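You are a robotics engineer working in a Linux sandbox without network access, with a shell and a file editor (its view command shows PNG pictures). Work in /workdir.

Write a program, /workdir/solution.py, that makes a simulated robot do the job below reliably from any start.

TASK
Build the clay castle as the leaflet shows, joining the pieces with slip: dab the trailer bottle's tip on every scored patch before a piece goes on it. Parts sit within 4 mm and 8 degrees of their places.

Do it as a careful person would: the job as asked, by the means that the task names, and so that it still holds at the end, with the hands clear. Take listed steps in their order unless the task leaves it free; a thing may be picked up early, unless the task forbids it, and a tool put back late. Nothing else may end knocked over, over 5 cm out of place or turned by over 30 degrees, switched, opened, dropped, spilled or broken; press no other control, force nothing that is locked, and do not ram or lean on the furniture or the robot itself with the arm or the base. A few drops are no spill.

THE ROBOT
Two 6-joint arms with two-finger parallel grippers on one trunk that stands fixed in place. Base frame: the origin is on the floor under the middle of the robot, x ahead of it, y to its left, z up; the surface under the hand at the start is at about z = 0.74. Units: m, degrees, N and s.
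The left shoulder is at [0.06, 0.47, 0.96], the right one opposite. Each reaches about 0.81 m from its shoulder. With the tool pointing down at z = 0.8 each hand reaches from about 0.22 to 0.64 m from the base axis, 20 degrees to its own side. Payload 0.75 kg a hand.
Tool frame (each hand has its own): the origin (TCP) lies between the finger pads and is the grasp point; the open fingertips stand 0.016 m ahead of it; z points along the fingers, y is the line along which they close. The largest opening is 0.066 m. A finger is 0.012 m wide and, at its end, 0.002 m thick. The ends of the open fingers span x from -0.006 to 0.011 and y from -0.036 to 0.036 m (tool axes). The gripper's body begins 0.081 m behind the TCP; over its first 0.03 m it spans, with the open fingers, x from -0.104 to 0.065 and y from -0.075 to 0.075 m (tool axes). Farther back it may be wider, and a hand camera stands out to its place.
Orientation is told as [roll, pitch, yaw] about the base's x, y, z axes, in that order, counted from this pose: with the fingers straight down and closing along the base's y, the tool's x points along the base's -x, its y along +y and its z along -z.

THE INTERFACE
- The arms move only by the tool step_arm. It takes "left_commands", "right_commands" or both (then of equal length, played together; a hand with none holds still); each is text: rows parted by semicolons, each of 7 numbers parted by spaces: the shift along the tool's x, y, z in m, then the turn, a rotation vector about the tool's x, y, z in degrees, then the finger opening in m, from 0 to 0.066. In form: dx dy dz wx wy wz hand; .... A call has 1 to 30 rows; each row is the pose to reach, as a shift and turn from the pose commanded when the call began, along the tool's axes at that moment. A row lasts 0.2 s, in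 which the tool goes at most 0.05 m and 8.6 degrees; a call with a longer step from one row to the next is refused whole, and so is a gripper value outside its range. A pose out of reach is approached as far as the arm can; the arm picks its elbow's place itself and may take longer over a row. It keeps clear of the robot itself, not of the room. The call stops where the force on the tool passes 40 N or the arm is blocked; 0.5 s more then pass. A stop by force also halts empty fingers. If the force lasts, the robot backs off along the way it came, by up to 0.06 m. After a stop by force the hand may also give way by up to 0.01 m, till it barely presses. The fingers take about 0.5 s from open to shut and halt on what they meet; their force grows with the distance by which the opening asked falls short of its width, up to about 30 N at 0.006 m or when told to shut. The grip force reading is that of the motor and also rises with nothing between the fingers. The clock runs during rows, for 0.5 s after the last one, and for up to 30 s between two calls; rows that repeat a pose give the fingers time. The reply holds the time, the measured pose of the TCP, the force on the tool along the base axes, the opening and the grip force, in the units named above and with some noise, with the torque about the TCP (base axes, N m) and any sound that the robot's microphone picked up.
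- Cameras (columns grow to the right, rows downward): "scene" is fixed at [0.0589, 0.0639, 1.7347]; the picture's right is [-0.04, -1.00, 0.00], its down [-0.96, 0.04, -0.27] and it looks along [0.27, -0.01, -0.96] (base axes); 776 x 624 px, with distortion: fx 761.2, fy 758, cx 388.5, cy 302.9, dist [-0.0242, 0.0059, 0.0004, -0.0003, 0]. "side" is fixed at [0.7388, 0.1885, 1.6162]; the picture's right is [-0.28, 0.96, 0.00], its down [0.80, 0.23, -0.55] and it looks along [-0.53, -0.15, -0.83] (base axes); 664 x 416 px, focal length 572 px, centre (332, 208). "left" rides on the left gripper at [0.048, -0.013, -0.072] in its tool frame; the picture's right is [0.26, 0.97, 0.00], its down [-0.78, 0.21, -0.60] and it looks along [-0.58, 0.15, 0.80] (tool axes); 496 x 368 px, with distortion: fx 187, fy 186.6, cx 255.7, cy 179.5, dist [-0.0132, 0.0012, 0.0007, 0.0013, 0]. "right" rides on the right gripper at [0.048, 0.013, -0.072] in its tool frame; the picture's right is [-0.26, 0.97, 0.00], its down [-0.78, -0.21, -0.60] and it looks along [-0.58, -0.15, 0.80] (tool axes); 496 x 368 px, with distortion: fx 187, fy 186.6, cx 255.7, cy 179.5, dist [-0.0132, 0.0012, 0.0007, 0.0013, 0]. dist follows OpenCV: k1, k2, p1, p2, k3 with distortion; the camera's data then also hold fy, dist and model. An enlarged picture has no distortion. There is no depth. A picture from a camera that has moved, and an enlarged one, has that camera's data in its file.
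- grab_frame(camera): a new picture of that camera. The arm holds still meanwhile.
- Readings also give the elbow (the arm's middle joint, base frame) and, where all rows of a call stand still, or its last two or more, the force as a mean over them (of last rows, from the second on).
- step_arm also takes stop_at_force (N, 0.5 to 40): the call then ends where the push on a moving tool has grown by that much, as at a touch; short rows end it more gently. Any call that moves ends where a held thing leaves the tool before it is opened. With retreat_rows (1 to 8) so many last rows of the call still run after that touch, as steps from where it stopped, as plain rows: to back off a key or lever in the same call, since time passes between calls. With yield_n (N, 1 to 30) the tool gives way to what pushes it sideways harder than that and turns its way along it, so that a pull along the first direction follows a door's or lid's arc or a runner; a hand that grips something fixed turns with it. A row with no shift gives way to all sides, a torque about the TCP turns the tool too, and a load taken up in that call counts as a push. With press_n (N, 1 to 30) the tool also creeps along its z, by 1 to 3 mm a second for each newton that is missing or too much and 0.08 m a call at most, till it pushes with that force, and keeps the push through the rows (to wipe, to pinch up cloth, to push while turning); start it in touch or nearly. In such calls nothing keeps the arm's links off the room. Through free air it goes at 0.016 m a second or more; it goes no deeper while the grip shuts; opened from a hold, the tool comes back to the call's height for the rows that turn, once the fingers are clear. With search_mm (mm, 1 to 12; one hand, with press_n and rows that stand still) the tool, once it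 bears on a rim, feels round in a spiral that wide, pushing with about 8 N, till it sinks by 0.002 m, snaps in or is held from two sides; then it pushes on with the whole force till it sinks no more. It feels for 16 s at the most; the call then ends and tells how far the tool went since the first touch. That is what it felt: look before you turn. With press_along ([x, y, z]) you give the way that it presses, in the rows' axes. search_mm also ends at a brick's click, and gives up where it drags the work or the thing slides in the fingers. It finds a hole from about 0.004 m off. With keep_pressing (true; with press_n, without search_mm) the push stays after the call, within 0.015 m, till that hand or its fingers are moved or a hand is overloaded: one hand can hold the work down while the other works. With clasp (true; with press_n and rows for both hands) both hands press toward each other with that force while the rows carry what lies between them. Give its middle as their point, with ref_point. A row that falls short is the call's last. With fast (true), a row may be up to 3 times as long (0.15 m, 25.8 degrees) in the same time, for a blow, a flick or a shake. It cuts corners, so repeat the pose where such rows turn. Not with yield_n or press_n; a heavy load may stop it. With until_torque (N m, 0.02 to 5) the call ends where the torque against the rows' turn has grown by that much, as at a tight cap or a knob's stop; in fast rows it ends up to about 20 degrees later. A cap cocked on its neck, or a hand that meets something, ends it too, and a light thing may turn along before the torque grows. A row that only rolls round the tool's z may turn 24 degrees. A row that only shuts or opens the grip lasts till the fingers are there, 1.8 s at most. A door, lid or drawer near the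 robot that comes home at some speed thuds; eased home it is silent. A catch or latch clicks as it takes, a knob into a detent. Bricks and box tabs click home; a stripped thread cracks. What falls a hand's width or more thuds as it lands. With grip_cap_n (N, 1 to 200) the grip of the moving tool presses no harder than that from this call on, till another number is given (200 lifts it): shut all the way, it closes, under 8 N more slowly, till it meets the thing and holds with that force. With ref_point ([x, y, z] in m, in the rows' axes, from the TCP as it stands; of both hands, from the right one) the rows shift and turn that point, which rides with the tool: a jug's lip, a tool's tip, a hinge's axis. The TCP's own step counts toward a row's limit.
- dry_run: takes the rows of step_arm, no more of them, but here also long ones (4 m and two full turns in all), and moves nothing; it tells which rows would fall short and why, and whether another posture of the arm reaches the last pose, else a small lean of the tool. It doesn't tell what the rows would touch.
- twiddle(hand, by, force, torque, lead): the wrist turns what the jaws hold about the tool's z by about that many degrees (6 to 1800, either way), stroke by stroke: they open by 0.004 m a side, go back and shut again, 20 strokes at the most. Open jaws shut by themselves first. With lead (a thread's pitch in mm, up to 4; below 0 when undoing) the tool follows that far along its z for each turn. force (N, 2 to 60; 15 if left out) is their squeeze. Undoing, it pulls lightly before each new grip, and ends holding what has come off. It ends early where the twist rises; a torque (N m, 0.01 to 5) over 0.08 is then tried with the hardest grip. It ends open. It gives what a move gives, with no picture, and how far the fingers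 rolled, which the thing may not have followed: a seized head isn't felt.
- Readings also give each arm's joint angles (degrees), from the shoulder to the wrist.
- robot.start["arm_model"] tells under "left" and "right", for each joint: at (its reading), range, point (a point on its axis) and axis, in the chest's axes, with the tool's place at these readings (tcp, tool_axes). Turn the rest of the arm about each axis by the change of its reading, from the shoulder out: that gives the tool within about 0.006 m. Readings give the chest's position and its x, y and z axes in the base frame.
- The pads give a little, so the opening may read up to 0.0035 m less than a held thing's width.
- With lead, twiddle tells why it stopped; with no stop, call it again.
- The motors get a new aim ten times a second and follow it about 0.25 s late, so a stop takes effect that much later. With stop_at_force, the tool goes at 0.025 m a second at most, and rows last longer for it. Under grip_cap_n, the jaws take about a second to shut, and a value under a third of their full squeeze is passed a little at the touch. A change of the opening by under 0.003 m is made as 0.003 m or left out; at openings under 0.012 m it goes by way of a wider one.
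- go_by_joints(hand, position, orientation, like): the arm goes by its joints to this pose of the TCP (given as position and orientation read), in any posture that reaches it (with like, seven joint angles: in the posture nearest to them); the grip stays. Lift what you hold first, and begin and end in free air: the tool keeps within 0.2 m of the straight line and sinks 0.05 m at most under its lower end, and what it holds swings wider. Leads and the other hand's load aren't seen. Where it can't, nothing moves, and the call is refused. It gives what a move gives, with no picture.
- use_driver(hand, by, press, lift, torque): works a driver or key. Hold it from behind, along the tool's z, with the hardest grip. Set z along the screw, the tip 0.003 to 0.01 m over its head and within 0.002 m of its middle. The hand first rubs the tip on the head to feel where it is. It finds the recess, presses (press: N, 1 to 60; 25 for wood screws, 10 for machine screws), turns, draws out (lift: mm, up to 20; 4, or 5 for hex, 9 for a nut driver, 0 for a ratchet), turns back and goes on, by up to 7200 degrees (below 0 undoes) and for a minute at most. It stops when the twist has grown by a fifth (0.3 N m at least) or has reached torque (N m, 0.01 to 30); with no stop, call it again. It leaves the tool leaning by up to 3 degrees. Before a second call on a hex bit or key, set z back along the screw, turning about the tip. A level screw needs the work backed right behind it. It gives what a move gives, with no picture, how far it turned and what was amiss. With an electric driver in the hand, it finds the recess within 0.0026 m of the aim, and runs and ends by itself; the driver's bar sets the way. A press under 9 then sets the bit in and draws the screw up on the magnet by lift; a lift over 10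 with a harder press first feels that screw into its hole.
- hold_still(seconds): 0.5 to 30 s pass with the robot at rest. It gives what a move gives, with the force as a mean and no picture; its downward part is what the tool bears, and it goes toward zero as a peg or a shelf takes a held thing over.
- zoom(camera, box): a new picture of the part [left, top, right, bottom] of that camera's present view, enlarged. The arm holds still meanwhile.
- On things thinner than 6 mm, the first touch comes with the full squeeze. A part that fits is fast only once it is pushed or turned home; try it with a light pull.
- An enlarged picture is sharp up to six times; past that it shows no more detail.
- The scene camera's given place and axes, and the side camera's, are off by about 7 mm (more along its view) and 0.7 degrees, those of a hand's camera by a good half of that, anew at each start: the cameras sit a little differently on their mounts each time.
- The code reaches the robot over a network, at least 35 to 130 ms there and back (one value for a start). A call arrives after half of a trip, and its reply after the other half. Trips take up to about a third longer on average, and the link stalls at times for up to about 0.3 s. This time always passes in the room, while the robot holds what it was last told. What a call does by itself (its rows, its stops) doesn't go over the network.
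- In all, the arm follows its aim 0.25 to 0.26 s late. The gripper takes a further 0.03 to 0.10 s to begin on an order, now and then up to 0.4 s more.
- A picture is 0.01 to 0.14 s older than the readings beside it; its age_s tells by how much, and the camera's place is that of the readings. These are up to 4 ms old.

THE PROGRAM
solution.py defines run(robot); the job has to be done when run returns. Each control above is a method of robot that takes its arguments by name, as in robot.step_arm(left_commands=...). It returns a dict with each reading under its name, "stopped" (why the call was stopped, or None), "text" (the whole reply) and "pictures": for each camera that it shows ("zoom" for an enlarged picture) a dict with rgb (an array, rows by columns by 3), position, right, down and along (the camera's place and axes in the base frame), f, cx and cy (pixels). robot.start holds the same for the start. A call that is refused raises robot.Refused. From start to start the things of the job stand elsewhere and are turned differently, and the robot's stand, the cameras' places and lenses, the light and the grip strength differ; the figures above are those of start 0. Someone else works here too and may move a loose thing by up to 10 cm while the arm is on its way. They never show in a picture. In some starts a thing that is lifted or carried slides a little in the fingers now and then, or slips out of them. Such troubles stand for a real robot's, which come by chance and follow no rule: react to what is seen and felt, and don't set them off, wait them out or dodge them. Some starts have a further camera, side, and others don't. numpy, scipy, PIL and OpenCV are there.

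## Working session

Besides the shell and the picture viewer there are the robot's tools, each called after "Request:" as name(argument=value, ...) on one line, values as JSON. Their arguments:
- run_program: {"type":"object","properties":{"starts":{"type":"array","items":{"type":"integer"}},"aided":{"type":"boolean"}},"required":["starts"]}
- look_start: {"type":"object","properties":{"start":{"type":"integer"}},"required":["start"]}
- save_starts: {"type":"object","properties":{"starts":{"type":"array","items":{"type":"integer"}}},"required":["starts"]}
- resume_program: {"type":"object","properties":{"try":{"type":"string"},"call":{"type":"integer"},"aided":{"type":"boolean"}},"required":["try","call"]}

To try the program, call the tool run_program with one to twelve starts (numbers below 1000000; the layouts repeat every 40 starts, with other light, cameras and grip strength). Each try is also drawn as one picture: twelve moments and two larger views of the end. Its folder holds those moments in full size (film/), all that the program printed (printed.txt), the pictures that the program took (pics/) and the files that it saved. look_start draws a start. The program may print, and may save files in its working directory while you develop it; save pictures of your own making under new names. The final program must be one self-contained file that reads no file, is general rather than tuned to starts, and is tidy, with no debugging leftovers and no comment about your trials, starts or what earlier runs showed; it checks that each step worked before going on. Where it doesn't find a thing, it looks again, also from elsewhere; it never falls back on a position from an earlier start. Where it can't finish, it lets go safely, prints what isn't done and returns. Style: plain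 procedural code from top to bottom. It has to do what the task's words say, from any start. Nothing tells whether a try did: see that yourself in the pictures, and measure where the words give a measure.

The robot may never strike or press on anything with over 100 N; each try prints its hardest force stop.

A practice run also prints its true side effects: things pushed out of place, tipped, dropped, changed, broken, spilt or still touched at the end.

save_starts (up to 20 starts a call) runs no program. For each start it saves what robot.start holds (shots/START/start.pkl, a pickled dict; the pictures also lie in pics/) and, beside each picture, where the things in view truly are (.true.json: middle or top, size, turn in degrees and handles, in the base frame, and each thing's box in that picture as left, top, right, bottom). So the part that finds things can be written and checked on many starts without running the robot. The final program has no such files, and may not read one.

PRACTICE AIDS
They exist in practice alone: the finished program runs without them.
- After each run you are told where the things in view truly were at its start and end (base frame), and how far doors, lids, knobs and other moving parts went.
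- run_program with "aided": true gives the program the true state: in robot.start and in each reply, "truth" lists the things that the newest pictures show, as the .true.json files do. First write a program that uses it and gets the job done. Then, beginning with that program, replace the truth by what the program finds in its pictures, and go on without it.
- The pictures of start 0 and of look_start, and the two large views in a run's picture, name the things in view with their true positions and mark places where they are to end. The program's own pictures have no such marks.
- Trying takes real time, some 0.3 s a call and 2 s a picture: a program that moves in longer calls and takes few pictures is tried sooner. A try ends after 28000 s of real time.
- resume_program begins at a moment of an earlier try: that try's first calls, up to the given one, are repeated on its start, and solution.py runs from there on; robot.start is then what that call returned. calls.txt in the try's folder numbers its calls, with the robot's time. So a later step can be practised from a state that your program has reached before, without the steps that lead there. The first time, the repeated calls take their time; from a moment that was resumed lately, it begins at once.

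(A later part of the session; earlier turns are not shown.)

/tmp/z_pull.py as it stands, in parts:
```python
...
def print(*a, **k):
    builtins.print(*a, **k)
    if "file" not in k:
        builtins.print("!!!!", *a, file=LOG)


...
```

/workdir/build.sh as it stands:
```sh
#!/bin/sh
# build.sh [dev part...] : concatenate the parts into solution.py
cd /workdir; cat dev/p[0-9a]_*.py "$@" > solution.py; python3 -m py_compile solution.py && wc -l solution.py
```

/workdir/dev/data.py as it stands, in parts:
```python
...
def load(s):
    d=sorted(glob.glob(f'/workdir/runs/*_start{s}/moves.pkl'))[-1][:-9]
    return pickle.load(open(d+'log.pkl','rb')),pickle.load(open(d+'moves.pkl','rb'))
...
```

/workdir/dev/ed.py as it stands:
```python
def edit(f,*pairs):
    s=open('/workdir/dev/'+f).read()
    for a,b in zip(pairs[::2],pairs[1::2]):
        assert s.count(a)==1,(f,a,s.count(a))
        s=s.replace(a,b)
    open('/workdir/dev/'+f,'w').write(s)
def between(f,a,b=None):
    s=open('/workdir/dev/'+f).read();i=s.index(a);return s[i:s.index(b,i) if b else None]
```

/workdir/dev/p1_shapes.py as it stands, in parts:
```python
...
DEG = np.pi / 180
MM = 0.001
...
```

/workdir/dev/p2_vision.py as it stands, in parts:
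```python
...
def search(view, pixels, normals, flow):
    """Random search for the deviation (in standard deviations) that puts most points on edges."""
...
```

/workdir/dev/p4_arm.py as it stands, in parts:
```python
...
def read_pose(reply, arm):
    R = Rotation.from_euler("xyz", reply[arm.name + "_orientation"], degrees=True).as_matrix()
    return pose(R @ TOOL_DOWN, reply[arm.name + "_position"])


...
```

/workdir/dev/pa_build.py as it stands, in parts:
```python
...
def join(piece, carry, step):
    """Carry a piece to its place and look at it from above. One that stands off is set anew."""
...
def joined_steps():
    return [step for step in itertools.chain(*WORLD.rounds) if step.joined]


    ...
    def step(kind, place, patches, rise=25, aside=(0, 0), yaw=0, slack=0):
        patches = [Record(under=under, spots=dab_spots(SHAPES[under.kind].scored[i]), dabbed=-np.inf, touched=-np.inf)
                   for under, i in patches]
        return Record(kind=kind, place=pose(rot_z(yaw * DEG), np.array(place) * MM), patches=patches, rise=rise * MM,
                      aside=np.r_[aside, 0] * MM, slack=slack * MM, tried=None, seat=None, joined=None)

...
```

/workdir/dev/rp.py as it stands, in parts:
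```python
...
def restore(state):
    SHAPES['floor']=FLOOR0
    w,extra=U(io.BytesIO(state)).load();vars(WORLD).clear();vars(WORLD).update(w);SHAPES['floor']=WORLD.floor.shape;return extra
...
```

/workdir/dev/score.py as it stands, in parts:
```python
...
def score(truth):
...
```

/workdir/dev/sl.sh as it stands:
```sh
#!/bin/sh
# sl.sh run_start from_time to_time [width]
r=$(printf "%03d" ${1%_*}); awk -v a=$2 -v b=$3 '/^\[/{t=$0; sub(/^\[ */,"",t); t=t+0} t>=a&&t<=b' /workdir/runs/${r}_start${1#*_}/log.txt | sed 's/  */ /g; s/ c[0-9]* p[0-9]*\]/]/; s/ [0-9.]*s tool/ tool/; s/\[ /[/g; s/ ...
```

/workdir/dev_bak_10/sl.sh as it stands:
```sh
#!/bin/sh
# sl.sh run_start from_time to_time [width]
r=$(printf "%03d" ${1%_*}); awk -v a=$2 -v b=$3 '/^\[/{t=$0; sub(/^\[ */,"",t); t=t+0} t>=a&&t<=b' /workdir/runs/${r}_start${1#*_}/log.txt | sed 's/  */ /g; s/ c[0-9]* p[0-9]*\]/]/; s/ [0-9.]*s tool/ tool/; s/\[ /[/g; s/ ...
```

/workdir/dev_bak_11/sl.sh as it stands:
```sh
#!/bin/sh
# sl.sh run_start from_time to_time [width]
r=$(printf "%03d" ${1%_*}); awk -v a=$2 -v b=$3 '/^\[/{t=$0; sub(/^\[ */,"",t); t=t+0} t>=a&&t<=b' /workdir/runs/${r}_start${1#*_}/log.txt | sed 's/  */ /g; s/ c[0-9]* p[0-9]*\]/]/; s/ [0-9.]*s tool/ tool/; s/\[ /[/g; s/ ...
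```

View /tmp/a.png

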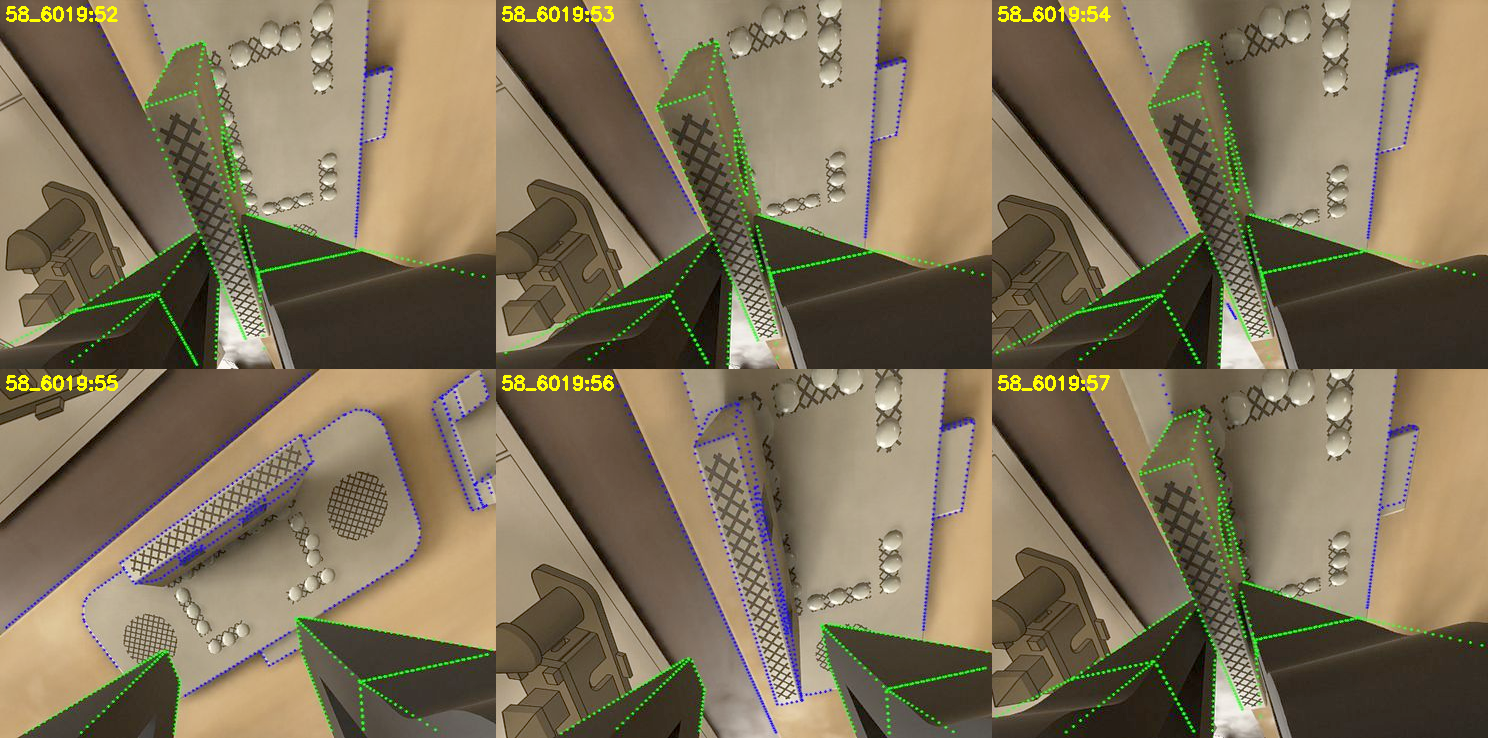

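```bash
cd /workdir/dev; cat > /tmp/f.py <<'E'
import pickle
for n in range(51,62):
    try: state,meta,png,truth=pickle.load(open('/workdir/runs/058_start6019/L%03d.pkl'%n,'rb'))
    except Exception as e: continue
    print(n,[(t['name'][:8],t['centre'],t['yaw'],t['tilt'],t.get('foot_top_z')) for t in truth if t['name'] in('window wall','castle floor')])
E
python3 /tmp/f.py; sed -n 106,200p p4_arm.py; grep -n " 33[3-9]\.\| 34[0-7]\." ../runs/058_start6019/calls.txt
```

```text
51 [('castle f', [0.518, -0.136, 0.753], -93.0, 0, [0.748, 0.758]), ('window w', [0.427, -0.055, 0.776], -74.0, 0, [0.748, 0.803])]
52 [('castle f', [0.518, -0.136, 0.753], -93.0, 0, [0.748, 0.758]), ('window w', [0.549, -0.143, 0.817], -94.0, 1, [0.789, 0.845])]
53 [('castle f', [0.518, -0.136, 0.753], -93.0, 0, [0.748, 0.758]), ('window w', [0.545, -0.138, 0.808], -93.0, 1, [0.781, 0.836])]
54 [('castle f', [0.518, -0.136, 0.753], -93.0, 0, [0.748, 0.758]), ('window w', [0.546, -0.137, 0.792], -93.0, 0, [0.765, 0.82])]
55 [('castle f', [0.517, -0.137, 0.753], -93.0, 0, [0.748, 0.758]), ('window w', [0.551, -0.137, 0.786], -93.0, 5, [0.758, 0.814])]
56 [('castle f', [0.517, -0.137, 0.753], -93.0, 0, [0.748, 0.758]), ('window w', [0.551, -0.137, 0.786], -93.0, 5, [0.758, 0.814])]
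57 [('castle f', [0.517, -0.138, 0.773], -93.0, 4, [0.764, 0.782]), ('window w', [0.549, -0.137, 0.808], -93.0, 1, [0.78, 0.836])]
58 [('castle f', [0.519, -0.137, 0.753], -93.0, 0, [0.748, 0.758]), ('window w', [0.553, -0.138, 0.786], -93.0, 5, [0.758, 0.814])]
59 [('castle f', [0.519, -0.137, 0.753], -93.0, 0, [0.748, 0.758]), ('window w', [0.553, -0.138, 0.786], -93.0, 5, [0.758, 0.814])]
60 [('castle f', [0.519, -0.137, 0.753], -93.0, 0, [0.748, 0.758]), ('window w', [0.553, -0.138, 0.786], -93.0, 5, [0.758, 0.814])]
61 [('castle f', [0.519, -0.137, 0.753], -93.0, 0, [0.748, 0.758]), ('window w', [0.553, -0.138, 0.786], -93.0, 5, [0.758, 0.814])]
def send(arm, poses, **options):
    """Command these read poses, in rows short enough for the arm."""
    rows = []
    for T in poses:
        last = rows[-1] if rows else arm.command
        twist = twist_between(last, T)
        count = int(max(np.linalg.norm(twist[:3]) / 0.048, np.linalg.norm(twist[3:]) / (8.3 * DEG))) + 1
        rows += [twisted(last, twist * k / count, last[:3, 3]) for k in range(1, count + 1)]
    for first in range(0, len(rows), 30):
        steps = [inverse(arm.command) @ T for T in rows[first:first + 30]]
        text = ";".join(" ".join(f"{n:.6f}" for n in (*S[:3, 3], *rot_vector(S[:3, :3]) / DEG, arm.asked))
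                        for S in steps)
        reply = WORLD.robot.step_arm(**{arm.name + "_commands": text}, **options)
        take_readings(reply)
        arm.command = arm.command @ steps[-1]
        arm.command[:3, :3] = Rotation.from_matrix(arm.command[:3, :3]).as_matrix()
        dropped = arm.held is not None and ("left the tool" in reply["text"] or arm.opening < 3 * MM)
        if dropped:
            arm.held.lost, arm.held = True, None
        if dropped or reply["stopped"] or "out of reach" in reply["text"]:
            if reply["stopped"]:
                arm.command = read_pose(reply, arm)
            else:
                arm.command = links(arm, arm.q - expected_lag(arm, arm.q, arm.way))[2]
            arm.way, arm.adrift = np.zeros(6), True
            raise Trouble(f"the {arm.name} hand lost its hold" if dropped else
                          f"the {arm.name} arm stopped: {reply['stopped'] or 'out of reach'}")


def expected_lag(arm, q, way):
    """How far weight and friction leave the joints from their aims after they have moved that way."""
    load = np.linalg.norm((links(arm, q)[1] - shoulder_of(arm))[:2]) / 0.47
    return arm.lag + SAG * [1, 1.6 * load - 0.6, 1, 1, 1, 1] - way * PLAY * [1, load, 1, 1, 1, 1]


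def drive(arm, legs):
    """Go through joint readings, each in at least so many rows, aiming past them by the expected lag."""
    if not min(joint_room(goal) for goal, _ in legs) > -5 * DEG:
        raise Trouble(f"the {arm.name} arm cannot reach there")
    last, poses = arm.q, []
    for goal, rows in legs:
        twist = twist_between(links(arm, last)[2], links(arm, goal)[2])
        rows = max(rows, int(max(np.linalg.norm(twist[:3]) / 0.04, np.linalg.norm(twist[3:]) / (7.5 * DEG),
                                 np.abs(goal - last).max() / (7.5 * DEG))) + 1)
        arm.way = np.where(np.abs(goal - last) > 0.05 * DEG, np.sign(goal - last), arm.way)
        poses += [links(arm, q - expected_lag(arm, q, arm.way))[2] for q in np.linspace(last, goal, rows + 1)[1:]]
        last = goal
    arm.parked = False
    send(arm, poses)


def raised(arm, q, shift):
    """Readings for the tool, or the foot of what it holds, shifted upward and leaning slightly, so that on the way
    back to q the three big joints all turn forward: only then does their friction repeat."""
    foot = np.eye(4) if arm.held is None else arm.grip
    now = links(arm, q)[2] @ foot
    J = np.array([twist_between(now, links(arm, q + 1e-5 * e)[2] @ foot) / 1e-5 for e in np.eye(6)]).T
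    leads = -np.array([0.4, 0.95]) * DEG * np.linalg.norm(shift) / (12 * MM)
    return q + np.linalg.lstsq(np.vstack([J[:3], np.eye(6)[[0, 2]], 0.01 * J[3:]]), np.r_[shift, leads, 0, 0, 0],
                               rcond=None)[0]


def settle(arm, goal, before=(), way=UP, touch=False):
    """Come down slowly on these readings. Gives the height by which the tool stayed above them."""
    if not joint_room(goal) > -5 * DEG:
        raise Trouble(f"the {arm.name} arm cannot reach there")
    legs = list(before)
    run = (goal - (legs[-1][0] if legs else arm.q))[:3] / DEG
    if (run < [0.15, 0.35, 0.4]).any() or run.max() > 4:
        legs.append((raised(arm, goal, 12 * MM * way), int(np.clip(np.abs(run).max() / 1.2, 3, 7))))
    drive(arm, legs + [(goal, 5)])
    short = tool_at(arm)[2, 3] - tool_at(arm, goal)[2, 3]
    if not touch and arm.adrift:
        arm.command, arm.adrift = links(arm, arm.q - expected_lag(arm, arm.q, arm.way))[2], False
    elif not touch and short < 8 * MM:
        arm.lag = arm.lag + (arm.q - goal) * (0.55 if np.abs(goal - arm.last_settled).max() < 6 * DEG else 0.9)
        arm.last_settled = goal
    return short


def set_fingers(arm, opening):
    arm.asked = float(np.clip(opening, 0, WIDEST))
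    send(arm, [arm.command])
177:177 335.8 s step_arm
178:178 335.8 s zoom
179:179 338.1 s step_arm
180:180 340.2 s step_arm
181:181 341.0 s step_arm
182:182 342.1 s step_arm
183:183 343.5 s step_arm
184:184 346.8 s step_arm
185:185 346.9 s zoom
```

```bash
cd /workdir/dev; cat joinerr.py | head -60; cat score.py
```

```text
import sys,glob,re,numpy as np,collections
# joinerr.py run ... : true-mine error of the held piece against the floor along the looks of a join (aided runs)
S=collections.defaultdict(list)
for r in sys.argv[1:]:
  for f in sorted(glob.glob('/workdir/runs/%s_start*/log.txt'%r)):
    cur=None
    for l in open(f):
        m=re.match(r'\[\s*(\d+) c\d+ p\d+\] (.*)',l)
        if not m: continue
        t,s=int(m[1]),m[2]
        if s.startswith('join '):
            cur=dict(run=f.split('/')[3],t=t,touch=0,e=[]); S[s[5:].strip()].append(cur)
        elif cur is not None:
            if 'touch_down ->' in s: cur['touch']+=1
            elif s.startswith('L'):
                k=re.search(r'true-mine \[([^\]]*)\]',s)
                if k: cur['e'].append((cur['touch'],'held' in s,np.array(k[1].split(),float),s.split()[0]))
            elif s.startswith('measure_castle') or s.startswith('pick'): cur=None
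def rms(a): 
    a=np.array(a).reshape(-1,3); return '%2d %s max %.1f'%(len(a),np.sqrt((a**2).mean(0)).round(1),np.linalg.norm(a[:,:2],axis=1).max()) if len(a) else '-'
for k,v in S.items():
    print(k)
    print('   before touch',rms([[e for e in c['e'] if e[0]==0][-1][2] for c in v if any(e[0]==0 for e in c['e'])]))
    for n in (1,2,3,4): print('   held after',n,rms([e[2] for c in v for e in c['e'] if e[1] and (e[0]==n if n<4 else e[0]>=4)]))
    print('   released   ',rms([c['e'][-2][2] for c in v if len(c['e'])>2 and not c['e'][-2][1]]))
    print('   risen      ',rms([c['e'][-1][2] for c in v if len(c['e'])>2 and not c['e'][-1][1]]))
import sys,glob,pickle,numpy as np
np.set_printoptions(precision=1,suppress=True,linewidth=220)
W={'window wall':[(0,22,90)],'gate wall':[(0,-22,90)],'short wall':[(-37,0,0),(37,0,0)],'battlement roof':[(0,0,90)],'square turret':[(0,0,0)],'pyramid spire':[(0,0,0)],'round tower':[(-68.3,0,0),(68.3,0,0)],'cone roof':[(-68.3,0,0),(68.3,0,0)]}
Z={'window wall':33,'gate wall':33,'short wall':33,'battlement roof':70,'square turret':85,'pyramid spire':116,'round tower':40,'cone roof':96}
def score(truth):
    f=[t for t in truth if t['name']=='castle floor'][0];a=np.radians(f['yaw']);R=np.array([[np.cos(a),-np.sin(a),0],[np.sin(a),np.cos(a),0],[0,0,1]]);out=[]
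    for t in truth:
        if t['name'] in W:
            p=(np.array(t['centre'])-f['centre'])@R*1000+[0,-6.5,0]
            x,y,_=min(W[t['name']],key=lambda w:abs(w[0]-p[0]));e=p-[x,y,Z[t['name']]]
            turn=(t['yaw']-f['yaw']+45)%90-45 if t['name'] not in('round tower','cone roof') else 0
            out.append((t['name'].split()[0][:4],e,turn,t['tilt']))
    return out
if __name__=='__main__':
  for d in sorted(sum([glob.glob('/workdir/runs/%03d_*'%int(r)) for r in sys.argv[1:]],[])):
    if not glob.glob(d+"/L*.pkl"): continue
    try: truth=pickle.load(open(d+'/end.pkl','rb'))
    except FileNotFoundError: truth=pickle.load(open(sorted(glob.glob(d+'/L*.pkl'))[-1],'rb'))[3]
    o=score(truth)
    print(d.split('/')[-1],len(o),'max %.1f mm %.0f deg tilt %.0f |'%(max(np.linalg.norm(e) for _,e,_,_ in o),max(abs(t) for _,_,t,_ in o),max(t for *_,t in o)),' '.join('%s(%.1f,%.1f,%.1f)'%(n,*e) for n,e,_,_ in o if np.linalg.norm(e)>1.8))
```

```bash
cd /workdir/dev; cat > retouch.py <<'E'
import sys,glob,re,pickle,numpy as np,collections
from score import score
np.set_printoptions(precision=1,suppress=True,linewidth=200)
K={'window wall':'wind','gate wall':'gate','short wall':'shor','roof':'batt','turret':'squa','spire':'pyra','tower':'roun','cone':'cone'}
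rows=[]
for r in sys.argv[1:]:
  for f in sorted(glob.glob('/workdir/runs/%03d_start*/log.txt'%int(r))):
    d=f[:-8];cur=None;lastL=None
    for l in open(f):
        m=re.match(r'\[\s*(\d+) c\d+ p\d+\] (.*)',l)
        if not m: continue
        s=m[2].strip()
        if s.startswith('bring_to_castle'): cur=dict(run=d.split('/')[-1],t=int(m[1]),kind=s[16:].strip(),miss=[],before=None,anew=False)
        elif cur is not None:
            k=re.match(r'L(\d+)',s)
            if 'touch miss' in s: lastmiss=np.array(re.search(r'miss \[([^\]]*)\]',s)[1].split(),float)
            elif 'touch_down ->' in s: cur['miss'].append(lastmiss)
            elif s.startswith('set_anew'): cur['anew']=True
            elif k and not cur['miss']: cur['before']=int(k[1])
            elif k and 'held' not in s and cur['before']:
                try:
                    A=pickle.load(open(d+'/L%03d.pkl'%cur['before'],'rb'))[3];B=pickle.load(open(d+'/L%03d.pkl'%int(k[1]),'rb'))[3]
                    fa,fb=[[t for t in T if t['name']=='castle floor'][0] for T in (A,B)]
                    c=[o for o in score(B) if o[0]==K[cur['kind']] and np.linalg.norm(o[1])<15]
                    old=[o for o in score(A) if o[0]==K[cur['kind']] and np.linalg.norm(o[1])<3.5 and abs(o[1][2])<2]
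                    if len(c)==2 and old: c=[max(c,key=lambda o:np.linalg.norm(o[1]-old[0][1]))]
                    o=max(c,key=lambda o:np.linalg.norm(o[1]))
                    cur.update(err=np.linalg.norm(o[1][:2]),tilt=o[3],floor=np.linalg.norm(np.array(fa['centre'])-fb['centre'])*1000);rows.append(cur)
                except Exception as e: pass
                cur=None
            elif s.startswith('pick'): cur=None
for grp in (['window wall'],['gate wall','short wall'],['roof','turret','spire'],['tower','cone']):
    for n in (1,2,3):
        R=[r for r in rows if r['kind'] in grp and min(len(r['miss']),3)==n]
        if R: print(grp,n,len(R),'err rms %.2f max %.1f  >3: %d | tilt mean %.2f max %d | floor move mean %.2f'%(np.sqrt(np.mean([r['err']**2 for r in R])),max(r['err'] for r in R),sum(r['err']>3 for r in R),np.mean([r['tilt'] for r in R]),max(r['tilt'] for r in R),np.mean([r['floor'] for r in R])),'| first miss %.2f last %.2f'%(np.mean([np.linalg.norm(r['miss'][0][:2]) for r in R]),np.mean([np.linalg.norm(r['miss'][-1][:2]) for r in R])))
for r in rows:
    if r['err']>3.0 or r['tilt']>2 or (r['kind']=='window wall' and len(r['miss'])>1): print(r['run'],r['t'],r['kind'],'err %.1f tilt %d floor %.1f'%(r['err'],r['tilt'],r['floor']),*r['miss'])
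E
python3 retouch.py 49 50 51 52 53 54 56 57 58
```

```text
['window wall'] 1 31 err rms 1.52 max 3.2  >3: 1 | tilt mean 0.06 max 1 | floor move mean 0.32 | first miss 0.84 last 0.84
['window wall'] 2 6 err rms 2.78 max 5.7  >3: 1 | tilt mean 0.83 max 5 | floor move mean 0.74 | first miss 1.61 last 1.03
['window wall'] 3 1 err rms 1.80 max 1.8  >3: 0 | tilt mean 0.00 max 0 | floor move mean 2.24 | first miss 1.84 last 1.36
['gate wall', 'short wall'] 1 97 err rms 1.66 max 4.1  >3: 4 | tilt mean 0.16 max 2 | floor move mean 0.22 | first miss 0.82 last 0.82
['gate wall', 'short wall'] 2 15 err rms 1.72 max 3.0  >3: 1 | tilt mean 0.20 max 1 | floor move mean 1.04 | first miss 1.59 last 1.24
['gate wall', 'short wall'] 3 2 err rms 7.39 max 10.4  >3: 1 | tilt mean 0.00 max 0 | floor move mean 1.00 | first miss 1.82 last 1.89
['roof', 'turret', 'spire'] 1 101 err rms 1.60 max 3.9  >3: 5 | tilt mean 0.61 max 2 | floor move mean 0.14 | first miss 0.84 last 0.84
['roof', 'turret', 'spire'] 2 8 err rms 1.17 max 2.1  >3: 0 | tilt mean 0.88 max 2 | floor move mean 0.48 | first miss 1.71 last 0.72
['roof', 'turret', 'spire'] 3 1 err rms 2.93 max 2.9  >3: 0 | tilt mean 1.00 max 1 | floor move mean 0.00 | first miss 1.93 last 3.70
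['tower', 'cone'] 1 127 err rms 1.47 max 4.8  >3: 3 | tilt mean 0.61 max 3 | floor move mean 0.12 | first miss 0.76 last 0.76
['tower', 'cone'] 2 16 err rms 1.75 max 3.1  >3: 1 | tilt mean 0.56 max 2 | floor move mean 0.48 | first miss 1.65 last 1.14
['tower', 'cone'] 3 1 err rms 1.66 max 1.7  >3: 0 | tilt mean 1.00 max 1 | floor move mean 0.00 | first miss 2.02 last 2.97
054_start4047 236 window wall err 3.2 tilt 0 floor 0.0 [0.8 0.2 3.4]
054_start4047 438 roof err 3.9 tilt 0 floor 0.0 [ 1.  -0.1  1.9]
054_start4050 552 roof err 3.2 tilt 1 floor 0.0 [-0.8 -1.7  2.3]
054_start4068 746 spire err 3.0 tilt 0 floor 1.0 [-0.1 -1.3  1.4]
054_start4072 376 short wall err 4.1 tilt 0 floor 0.0 [0.7 0.  2.6]
054_start4072 442 short wall err 3.7 tilt 0 floor 0.0 [-0.3 -0.5  3. ]
056_start5049 260 window wall err 2.6 tilt 0 floor 1.0 [ 1.1 -1.2  2.4] [ 1.  -0.6  2.5]
056_start5070 218 window wall err 0.5 tilt 0 floor 0.0 [0.3 1.3 2.4] [-0.5  0.2  2.3]
057_start5014 283 short wall err 3.2 tilt 0 floor 0.0 [-0.5 -0.4  2.3]
057_start5021 248 window wall err 1.8 tilt 0 floor 1.0 [ 0.2 -1.4  3.4] [-0.2 -0.1  3.1]
057_start5035 1218 cone err 4.8 tilt 3 floor 0.0 [ 0.7 -0.1  4.1]
057_start5035 1257 cone err 4.8 tilt 3 floor 0.0 [ 0.2 -1.   1.5]
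057_start5040 349 gate wall err 3.0 tilt 0 floor 2.8 [-0.8 -1.5  2.6] [-1.  -2.   1.3]
057_start5040 1104 cone err 3.1 tilt 2 floor 0.0 [-1.1  1.1  3.2] [-0.1  1.5  3.3]
058_start5019 457 short wall err 10.4 tilt 0 floor 1.0 [-1.1 -1.8  3.5] [-1.2  1.8  3.3] [-0.4  1.5  3.2]
058_start6000 344 gate wall err 3.0 tilt 0 floor 2.0 [ 0.9 -0.6  2.2]
058_start6009 233 window wall err 0.4 tilt 0 floor 0.0 [-0.3 -1.6  2.9] [ 0.3 -1.3  2.8]
058_start6009 458 roof err 3.4 tilt 0 floor 0.0 [0.8 0.7 2.9]
058_start6009 868 cone err 3.2 tilt 2 floor 0.0 [-0.  -0.7  1.9]
058_start6019 328 window wall err 5.7 tilt 5 floor 1.4 [1.9 0.5 2.7] [1.7 0.4 2.8]
058_start6028 251 window wall err 1.8 tilt 0 floor 2.2 [-1.4 -1.2  3. ] [ 2.4 -1.2  3. ] [ 0.8 -1.1  3.2]
058_start6030 216 window wall err 1.8 tilt 0 floor 1.0 [-0.1 -1.7  2.4] [ 0.4 -1.1  2.3]
058_start6035 643 roof err 3.1 tilt 0 floor 0.0 [-1.5 -0.5  1.9]
```

```bash
cd /workdir/dev; sh sl.sh 58_5019 455 510 230; grep -n "slack" pa_build.py
```

```text
[457] bring_to_castle short wall
[463] L77 r q0.89 h0.77 tool[0 0.1 -0.2][-0.1 0.1 0.] floor(500,0.90,0.79)[0.1 -0.2 0.][0. -0.1 -0.] held(134)[0. 0.8 -0.1][-1.1 0.2 -0.5] true-mine [0.6 0. 0.7]
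[465] miss [-0.1 1. -0.3][-0.1 -0.1 -0.] F [-1.9, -1.4, 1.0]
[465] L78 r q1.02 h0.68/0.75 tool[0 0.1 0.2][0. 0. -0.1] held(135)[-0.3 -0.1 1.][-0.6 0.4 -0.4] true-mine [1.5 -0.5 1.7]
[469] miss [-0.2 0.9 -0.6][0.1 0.5 0.3] F [-2.8, -2.4, 1.6]
[469] L79 r q0.95 h0.77 tool[-0.1 0. 0.][0 -0.1 0.] held(87)[-0.1 -0.1 0.1][0 -0.2 0.1] true-mine [1.7 -0.7 2.2]
[471] touch miss [-0.4 -0.3 1.1][0.1 -0.1 0.1] F [-2.6, -1.6, 3.8]
[473] touch miss [-1.1 -1.8 3.5][0. 0 -0.1] F [-3.4, -2.5, 6.0]
[473] touch_down -> -1.2 0.0s
[475] touch miss [-1.8 1.9 1.1][0.2 0 0.] F [-2.8, -1.2, 2.1]
[477] touch miss [-1.2 1.8 3.3][0.4 -0.2 0.] F [-0.8, 0.6, 4.9]
[477] touch_down -> -1.4 0.0s
[480] touch miss [-1.5 2.3 0.8][-0.1 -0.4 -0.1] F [3.9, 3.0, 7.9]
[482] touch miss [-0.4 1.5 3.2][0.4 -0.2 0.1] F [2.0, 1.1, 7.3]
[482] touch_down -> -1.5 0.0s
[484] fingers 33.6 -> 33.3
[484] L80 r q0.63 h tool[-0.2 -0.8 -0.1][-0.1 0. -0.1] short wall(108,0.65,0.56)[1.2 5.5 0.][0. 0 -1.1] floor(570,0.81,0.78)[0.2 -2.1 -0.][0. 0 0.8] true-mine [0.6 1.3 0.6]
[484] set_anew short wall True
[485] fingers 0.0 -> 9.4
[487] touch miss [0.1 0.1 2.7][0.2 -0.5 -0.3] F [0.6, -0.4, 4.2]
[487] touch_down -> 0.2 0.0s
[489] fingers 33.6 -> 33.3
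[490] measure_castle 1
[492] L81 r q0.86 h tool[-0.1 0.2 -0.2][0.4 0.1 0.1] short wall(111,0.88,0.77)[0.5 -0.4 -0.][-0.1 0 -0.4] floor(556,0.88,0.83)[0.1 0.5 0.][-0.1 0 0.] true-mine [0.7 0.1 0.6]
[492] SEAT short wall off [0.8 0.8] true-mine [0.7 0.1 0.6]
[492] take_in short wall age [260]
[492] measure_castle -1
[494] L82 r q0.86 h tool[0.1 0 -0.][-0.1 0 -0.] floor(504,0.88,0.77)[0. 0.3 0.][0 0. 0.]
[494] seats true-mine win -0.6 0.7 sho -0.5 0.1 sho -0.0 0.8
[494] ROUND ['gate wall']
280:    for allowed in np.array([1.4, 2.0, 3.0, np.inf]) * MM + step.slack:
349:    for allowed in np.array([3.3, 3.8, np.inf]) * MM + step.slack:
606:    def step(kind, place, patches, rise=25, aside=(0, 0), yaw=0, slack=0):
610:                      aside=np.r_[aside, 0] * MM, slack=slack * MM, tried=None, seat=None, joined=None)
615:    front = step("gate wall", (0, -22.2, 10), [(floor, 3), (floor, 4)], 68, (0, -4), slack=0.3)
616:    roof = step("roof", (0, 0, 65.3), [(back, 0), (front, 0)], slack=0.7)  # Two patches take hold sooner than one.
```

```bash
cd /workdir/dev; cat > /tmp/f.py <<'E'
exec(open('/workdir/dev/rp.py').read())
L=[]
for d in sorted(glob.glob('/workdir/runs/05[678]_start*')):
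    if '5019' in d: continue
    for f in sorted(glob.glob(d+'/L*.pkl'))[5::6]:
        args=restore(pickle.load(open(f,'rb'))[0]);L.append(args[0].lag/DEG)
L=np.array(L);print(len(L));print(np.percentile(L,[0,0.5,5,50,95,99.5,100],axis=0))
for n in (120,123,126,129): print(restore(pickle.load(open('/workdir/runs/058_start5019/L%03d.pkl'%n,'rb'))[0])[0].lag/DEG)
import re
F=[]
for f in glob.glob('/workdir/runs/05[2-8]_start*/log.txt'):
    for l in open(f):
        m=re.search(r'settle miss \[([^\]]*)\].*F \[([^\]]*)\]',l)
        if m: F.append([float(m[1].split()[2]),float(m[2].split(',')[2])])
F=np.array(F);print(len(F),np.percentile(F,[0,0.1,1,50,99,99.5,99.9,100],axis=0));print(F[F[:,1]>9])
E
python3 /tmp/f.py; sed -n 79,92p p4_arm.py; sed -n 116,150p p6_travel.py; sed -n 652,740p pa_build.py
```

```text
704
[[-0.571 -0.904 -1.697 -2.037 -0.963 -1.875]
 [-0.426 -0.613 -1.378 -1.222 -0.701 -1.521]
 [-0.245 -0.379 -0.842 -0.467 -0.401 -0.834]
 [-0.035  0.    -0.071  0.022  0.113 -0.159]
 [ 0.116  0.422  0.434  0.641  0.791  0.38 ]
 [ 0.257  0.66   0.738  1.324  1.296  1.109]
 [ 0.455  0.859  0.933  1.661  1.371  1.78 ]]
[-0.058 -0.384 -0.533 -0.557  1.002  0.281]
[-0.229 -1.352 -0.363 -0.441  1.538  0.042]
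[-0.36  -2.925 -0.081 -0.321  2.59  -0.279]
[-0.601 -4.568 -0.055 -0.51   4.126  0.223]
4112 [[-24.5    -3.5  ]
 [ -9.567  -2.489]
 [ -6.     -1.   ]
 [ -0.      1.7  ]
 [  4.1     3.4  ]
 [  5.889   3.934]
 [  8.789  21.689]
 [ 23.3    33.7  ]]
[[ 6.5 21.6]
 [ 6.5 22.4]
 [ 6.1 33.3]
 [ 6.8 21.7]
 [ 6.4 33.7]
 [ 6.4 21.8]
 [ 5.4 14.6]
 [ 8.1 19.1]
 [ 2.  11.1]
 [ 3.3 14.4]
 [ 2.4 15.7]
 [23.3 20. ]
 [23.3 18.4]]
def read_pose(reply, arm):
    R = Rotation.from_euler("xyz", reply[arm.name + "_orientation"], degrees=True).as_matrix()
    return pose(R @ TOOL_DOWN, reply[arm.name + "_position"])


def take_readings(reply):
    WORLD.time = reply["t"]
    for arm in WORLD.arms:
        arm.q = joints_of(arm, read_pose(reply, arm))
        if np.isnan(arm.q).any():
            arm.q = np.delete(np.array(reply[arm.name + "_joint angles"], float), 2) * DEG
        arm.opening = reply[arm.name + "_opening"]


def approach(arm, tool):
    """Travel to a pose in free air and come to rest on it from above."""
    goal = joints_for(arm, tool)
    if not joint_room(goal) > -4 * DEG:
        raise Trouble(f"the {arm.name} arm cannot reach there")
    settle(arm, goal, way_to(arm, raised(arm, goal, 12 * MM * UP)))


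def back_off(arm, shift, gently=False):
    """Move the tool straight by this shift."""
    goal = joints_for(arm, shifted(tool_at(arm), shift))
    if not (joint_room(goal) > -4 * DEG and np.abs(goal - arm.q).max() < 45 * DEG):
        goal = lifted(arm, arm.q, np.linalg.norm(shift))
    drive(arm, [(arm.q + share * (goal - arm.q), rows) for share, rows in [(0.17, 9)] * gently + [(0.3, 2), (1, 2)]])


def park(arm):
    if not arm.parked:
        goal = joints_of(arm, pose(TOOL_DOWN, (0.3, -0.6 * arm.side, 1.0)))
        drive(arm, way_to(arm, goal) + [(goal, 1)])
        arm.parked = True
def recover():
    """At the start and after a trouble: get the hands out of the work, see where everything is, and free the hands."""
    for arm in WORLD.arms:
        arm.jolted = True
        if not arm.parked:
            if arm.held is None and arm.asked == 0:
                arm.asked = 20 * MM
            back_off(arm, (0.085 if arm.held is WORLD.bottle else 0.05) * UP)
    find_things()
    for arm in WORLD.arms:
        if arm.held is not None:
            for step in itertools.chain(*WORLD.rounds):
                step.tried = None if step.tried is arm.held else step.tried
            free_hand(arm)
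    for thing in (WORLD.floor, WORLD.stand, WORLD.bottle):
        if thing.lost:
            raise Trouble(f"the {thing.kind} is not found")


def begin(robot):
    WORLD.robot, WORLD.board, WORLD.leaflet = robot, None, None
    WORLD.arms = [new_arm(name, robot.start) for name in ("left", "right")]
    take_readings(robot.start)
    WORLD.things = [body(kind, np.eye(4)) for kind in ("floor", "stand", "bottle", *LONG_WALLS, "roof", "turret",
                                                       "spire", *2 * ["short wall", "tower", "cone"])]
    for thing in WORLD.things:
        thing.lost = True
    WORLD.floor, WORLD.stand, WORLD.bottle, *WORLD.pieces = WORLD.things
    WORLD.fixtures, WORLD.refuted = [TABLE, PLATFORM], []
    WORLD.rounds = leaflet_steps()


def work():
    """Do what is still to do, from wherever the job stands."""
    for arm in WORLD.arms:
        if arm.looks < 3:
            use_arm(arm)
    for steps in WORLD.rounds:
        while steps[-1].joined is None:
            build_round([step for step in steps if step.joined is None])
    bring_bottle_home()


def finish():
    """Leave the hands empty and clear of the work, let the last join set, and tell what is not done."""
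    for arm, _ in itertools.product(WORLD.arms, range(3)):
        try:
            if arm.held is not None:
                free_hand(arm)
            park(arm)
        except (Trouble, WORLD.robot.Refused, ValueError) as trouble:
            print(f"{WORLD.time:.0f} s: {trouble}")
    steps = list(itertools.chain(*WORLD.rounds))
    wait_till(max(step.joined or 0 for step in steps) + SETTING_TIME)
    for step in steps:
        if not (step.joined and is_seated(step, step.seat, 4.2 * MM)):
            print(f"Not done: a {step.kind} {'sits off its place' if step.joined else 'is not on the castle'}.")
    if WORLD.bottle.lost or not bottle_is_home():
        print("Not done: the bottle is not in its stand.")


def run(robot):
    begin(robot)
    for _ in range(20):
        try:
            recover()
            work()
            break
        except (Trouble, robot.Refused, ValueError) as trouble:
            print(f"{WORLD.time:.0f} s: {trouble}")
    finish()
```

```bash
cd /workdir/dev; python3 - <<'E'
import re,glob
for f in sorted(glob.glob('/workdir/runs/05[2-8]_start*/log.txt')):
    if '058_start5019' in f: continue
    L=open(f).read().split('\n')
    for i,l in enumerate(L):
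        m=re.search(r'settle miss \[([^\]]*)\].*F \[([^\]]*)\]',l)
        if m and float(m[2].split(',')[2])>9:
            j=max(k for k in range(i) if ' pick ' in L[k] or 'bring_to' in L[k] or 'dab_patch' in L[k] or 'put_down' in L[k])
            print(f.split('/')[3],L[j][:90]);print('\n'.join('     '+re.sub(' +',' ',x)[:120] for x in L[i:i+3]))
E
```

```text
057_start5021 [  398 c203 p66] bring_to_castle gate wall
     [ 461 c237 p77] settle miss [ 4.7 -5.3 23.3][-1.5 -1.9 -0.3] F [-5.0, 4.5, 20.0]
     [ 463 c238 p77] settle miss [ 4.8 -5.4 23.3][-1.5 -1.9 -0.2] F [-3.1, 3.5, 18.4]
     [ 464 c239 p77] fingers 0.0 -> 9.2
057_start5021 [  398 c203 p66] bring_to_castle gate wall
     [ 463 c238 p77] settle miss [ 4.8 -5.4 23.3][-1.5 -1.9 -0.2] F [-3.1, 3.5, 18.4]
     [ 464 c239 p77] fingers 0.0 -> 9.2
     !!!! PULL short wall tool 2 floor 2 piece 2
058_start6035 [  185 c78 p31] pick short wall left tilt 42 at [214.3 175.6 744.1] cost 29.5 
     [ 199 c83 p33] settle miss [-0.2 -1.1 5.4][-0.2 0.8 0.3] F [4.5, -1.3, 14.6]
     [ 201 c84 p33] settle miss [ 1.5 -2.6 8.1][-0.3 0.4 0.5] F [2.2, -1.8, 19.1]
     !!!! 201 s: the fingers did not get around the short wall
058_start6035 [  185 c78 p31] pick short wall left tilt 42 at [214.3 175.6 744.1] cost 29.5 
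     [ 201 c84 p33] settle miss [ 1.5 -2.6 8.1][-0.3 0.4 0.5] F [2.2, -1.8, 19.1]
     !!!! 201 s: the fingers did not get around the short wall
     [ 201 c84 p33] recover 
058_start6035 [  213 c94 p40] pick short wall left tilt 31 at [215.5 175.1 744.6] cost 29.9 
     [ 232 c98 p41] settle miss [0.5 0.6 2. ][0.4 0.3 0.3] F [4.0, -1.6, 11.1]
     [ 235 c99 p41] settle miss [ 0.4 -0.9 3.3][-0.1 0.3 0.4] F [3.1, -1.6, 14.4]
     [ 237 c100 p41] settle miss [-0. -0.1 2.4][-0.1 0.1 0. ] F [1.8, -0.2, 15.7]
058_start6035 [  213 c94 p40] pick short wall left tilt 31 at [215.5 175.1 744.6] cost 29.9 
     [ 235 c99 p41] settle miss [ 0.4 -0.9 3.3][-0.1 0.3 0.4] F [3.1, -1.6, 14.4]
     [ 237 c100 p41] settle miss [-0. -0.1 2.4][-0.1 0.1 0. ] F [1.8, -0.2, 15.7]
     [ 238 c101 p41] fingers 0.0 -> 31.0
058_start6035 [  213 c94 p40] pick short wall left tilt 31 at [215.5 175.1 744.6] cost 29.9 
     [ 237 c100 p41] settle miss [-0. -0.1 2.4][-0.1 0.1 0. ] F [1.8, -0.2, 15.7]
     [ 238 c101 p41] fingers 0.0 -> 31.0
     [ 241 c102 p41] put_down short wall on board
```

```bash
cd /workdir/dev; cat > /tmp/e.py <<'E'
from ed import *
edit('p4_arm.py','''        arm.opening = reply[arm.name + "_opening"]
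''','''        arm.opening, arm.upward_force = reply[arm.name + "_opening"], reply[arm.name + "_ft_force"][2]
''','''                arm.command = read_pose(reply, arm)
''','''                arm.command, arm.lag = read_pose(reply, arm), np.zeros(6)
''','''    elif not touch and short < 8 * MM:
''','''    elif not touch and short < 8 * MM and arm.upward_force < 12:
''')
edit('pa_build.py','''    for allowed in np.array([1.4, 2.0, 3.0, np.inf]) * MM + step.slack:
''','''    slack = step.slack if joined_steps() else 0.9 * MM  # The bare floor is so light that the slip may lift it along.
    for allowed in np.array([1.5, 2.0, 3.0, np.inf]) * MM + slack:
''')
E
PYTHONPATH=. python3 /tmp/e.py; cd ..; ./build.sh dev/z_debug.py; awk 'length>120' dev/p[0-9a]_*.py; grep -n "ft_force" dev/mock.py | head -3
```

```text
2868 solution.py
```

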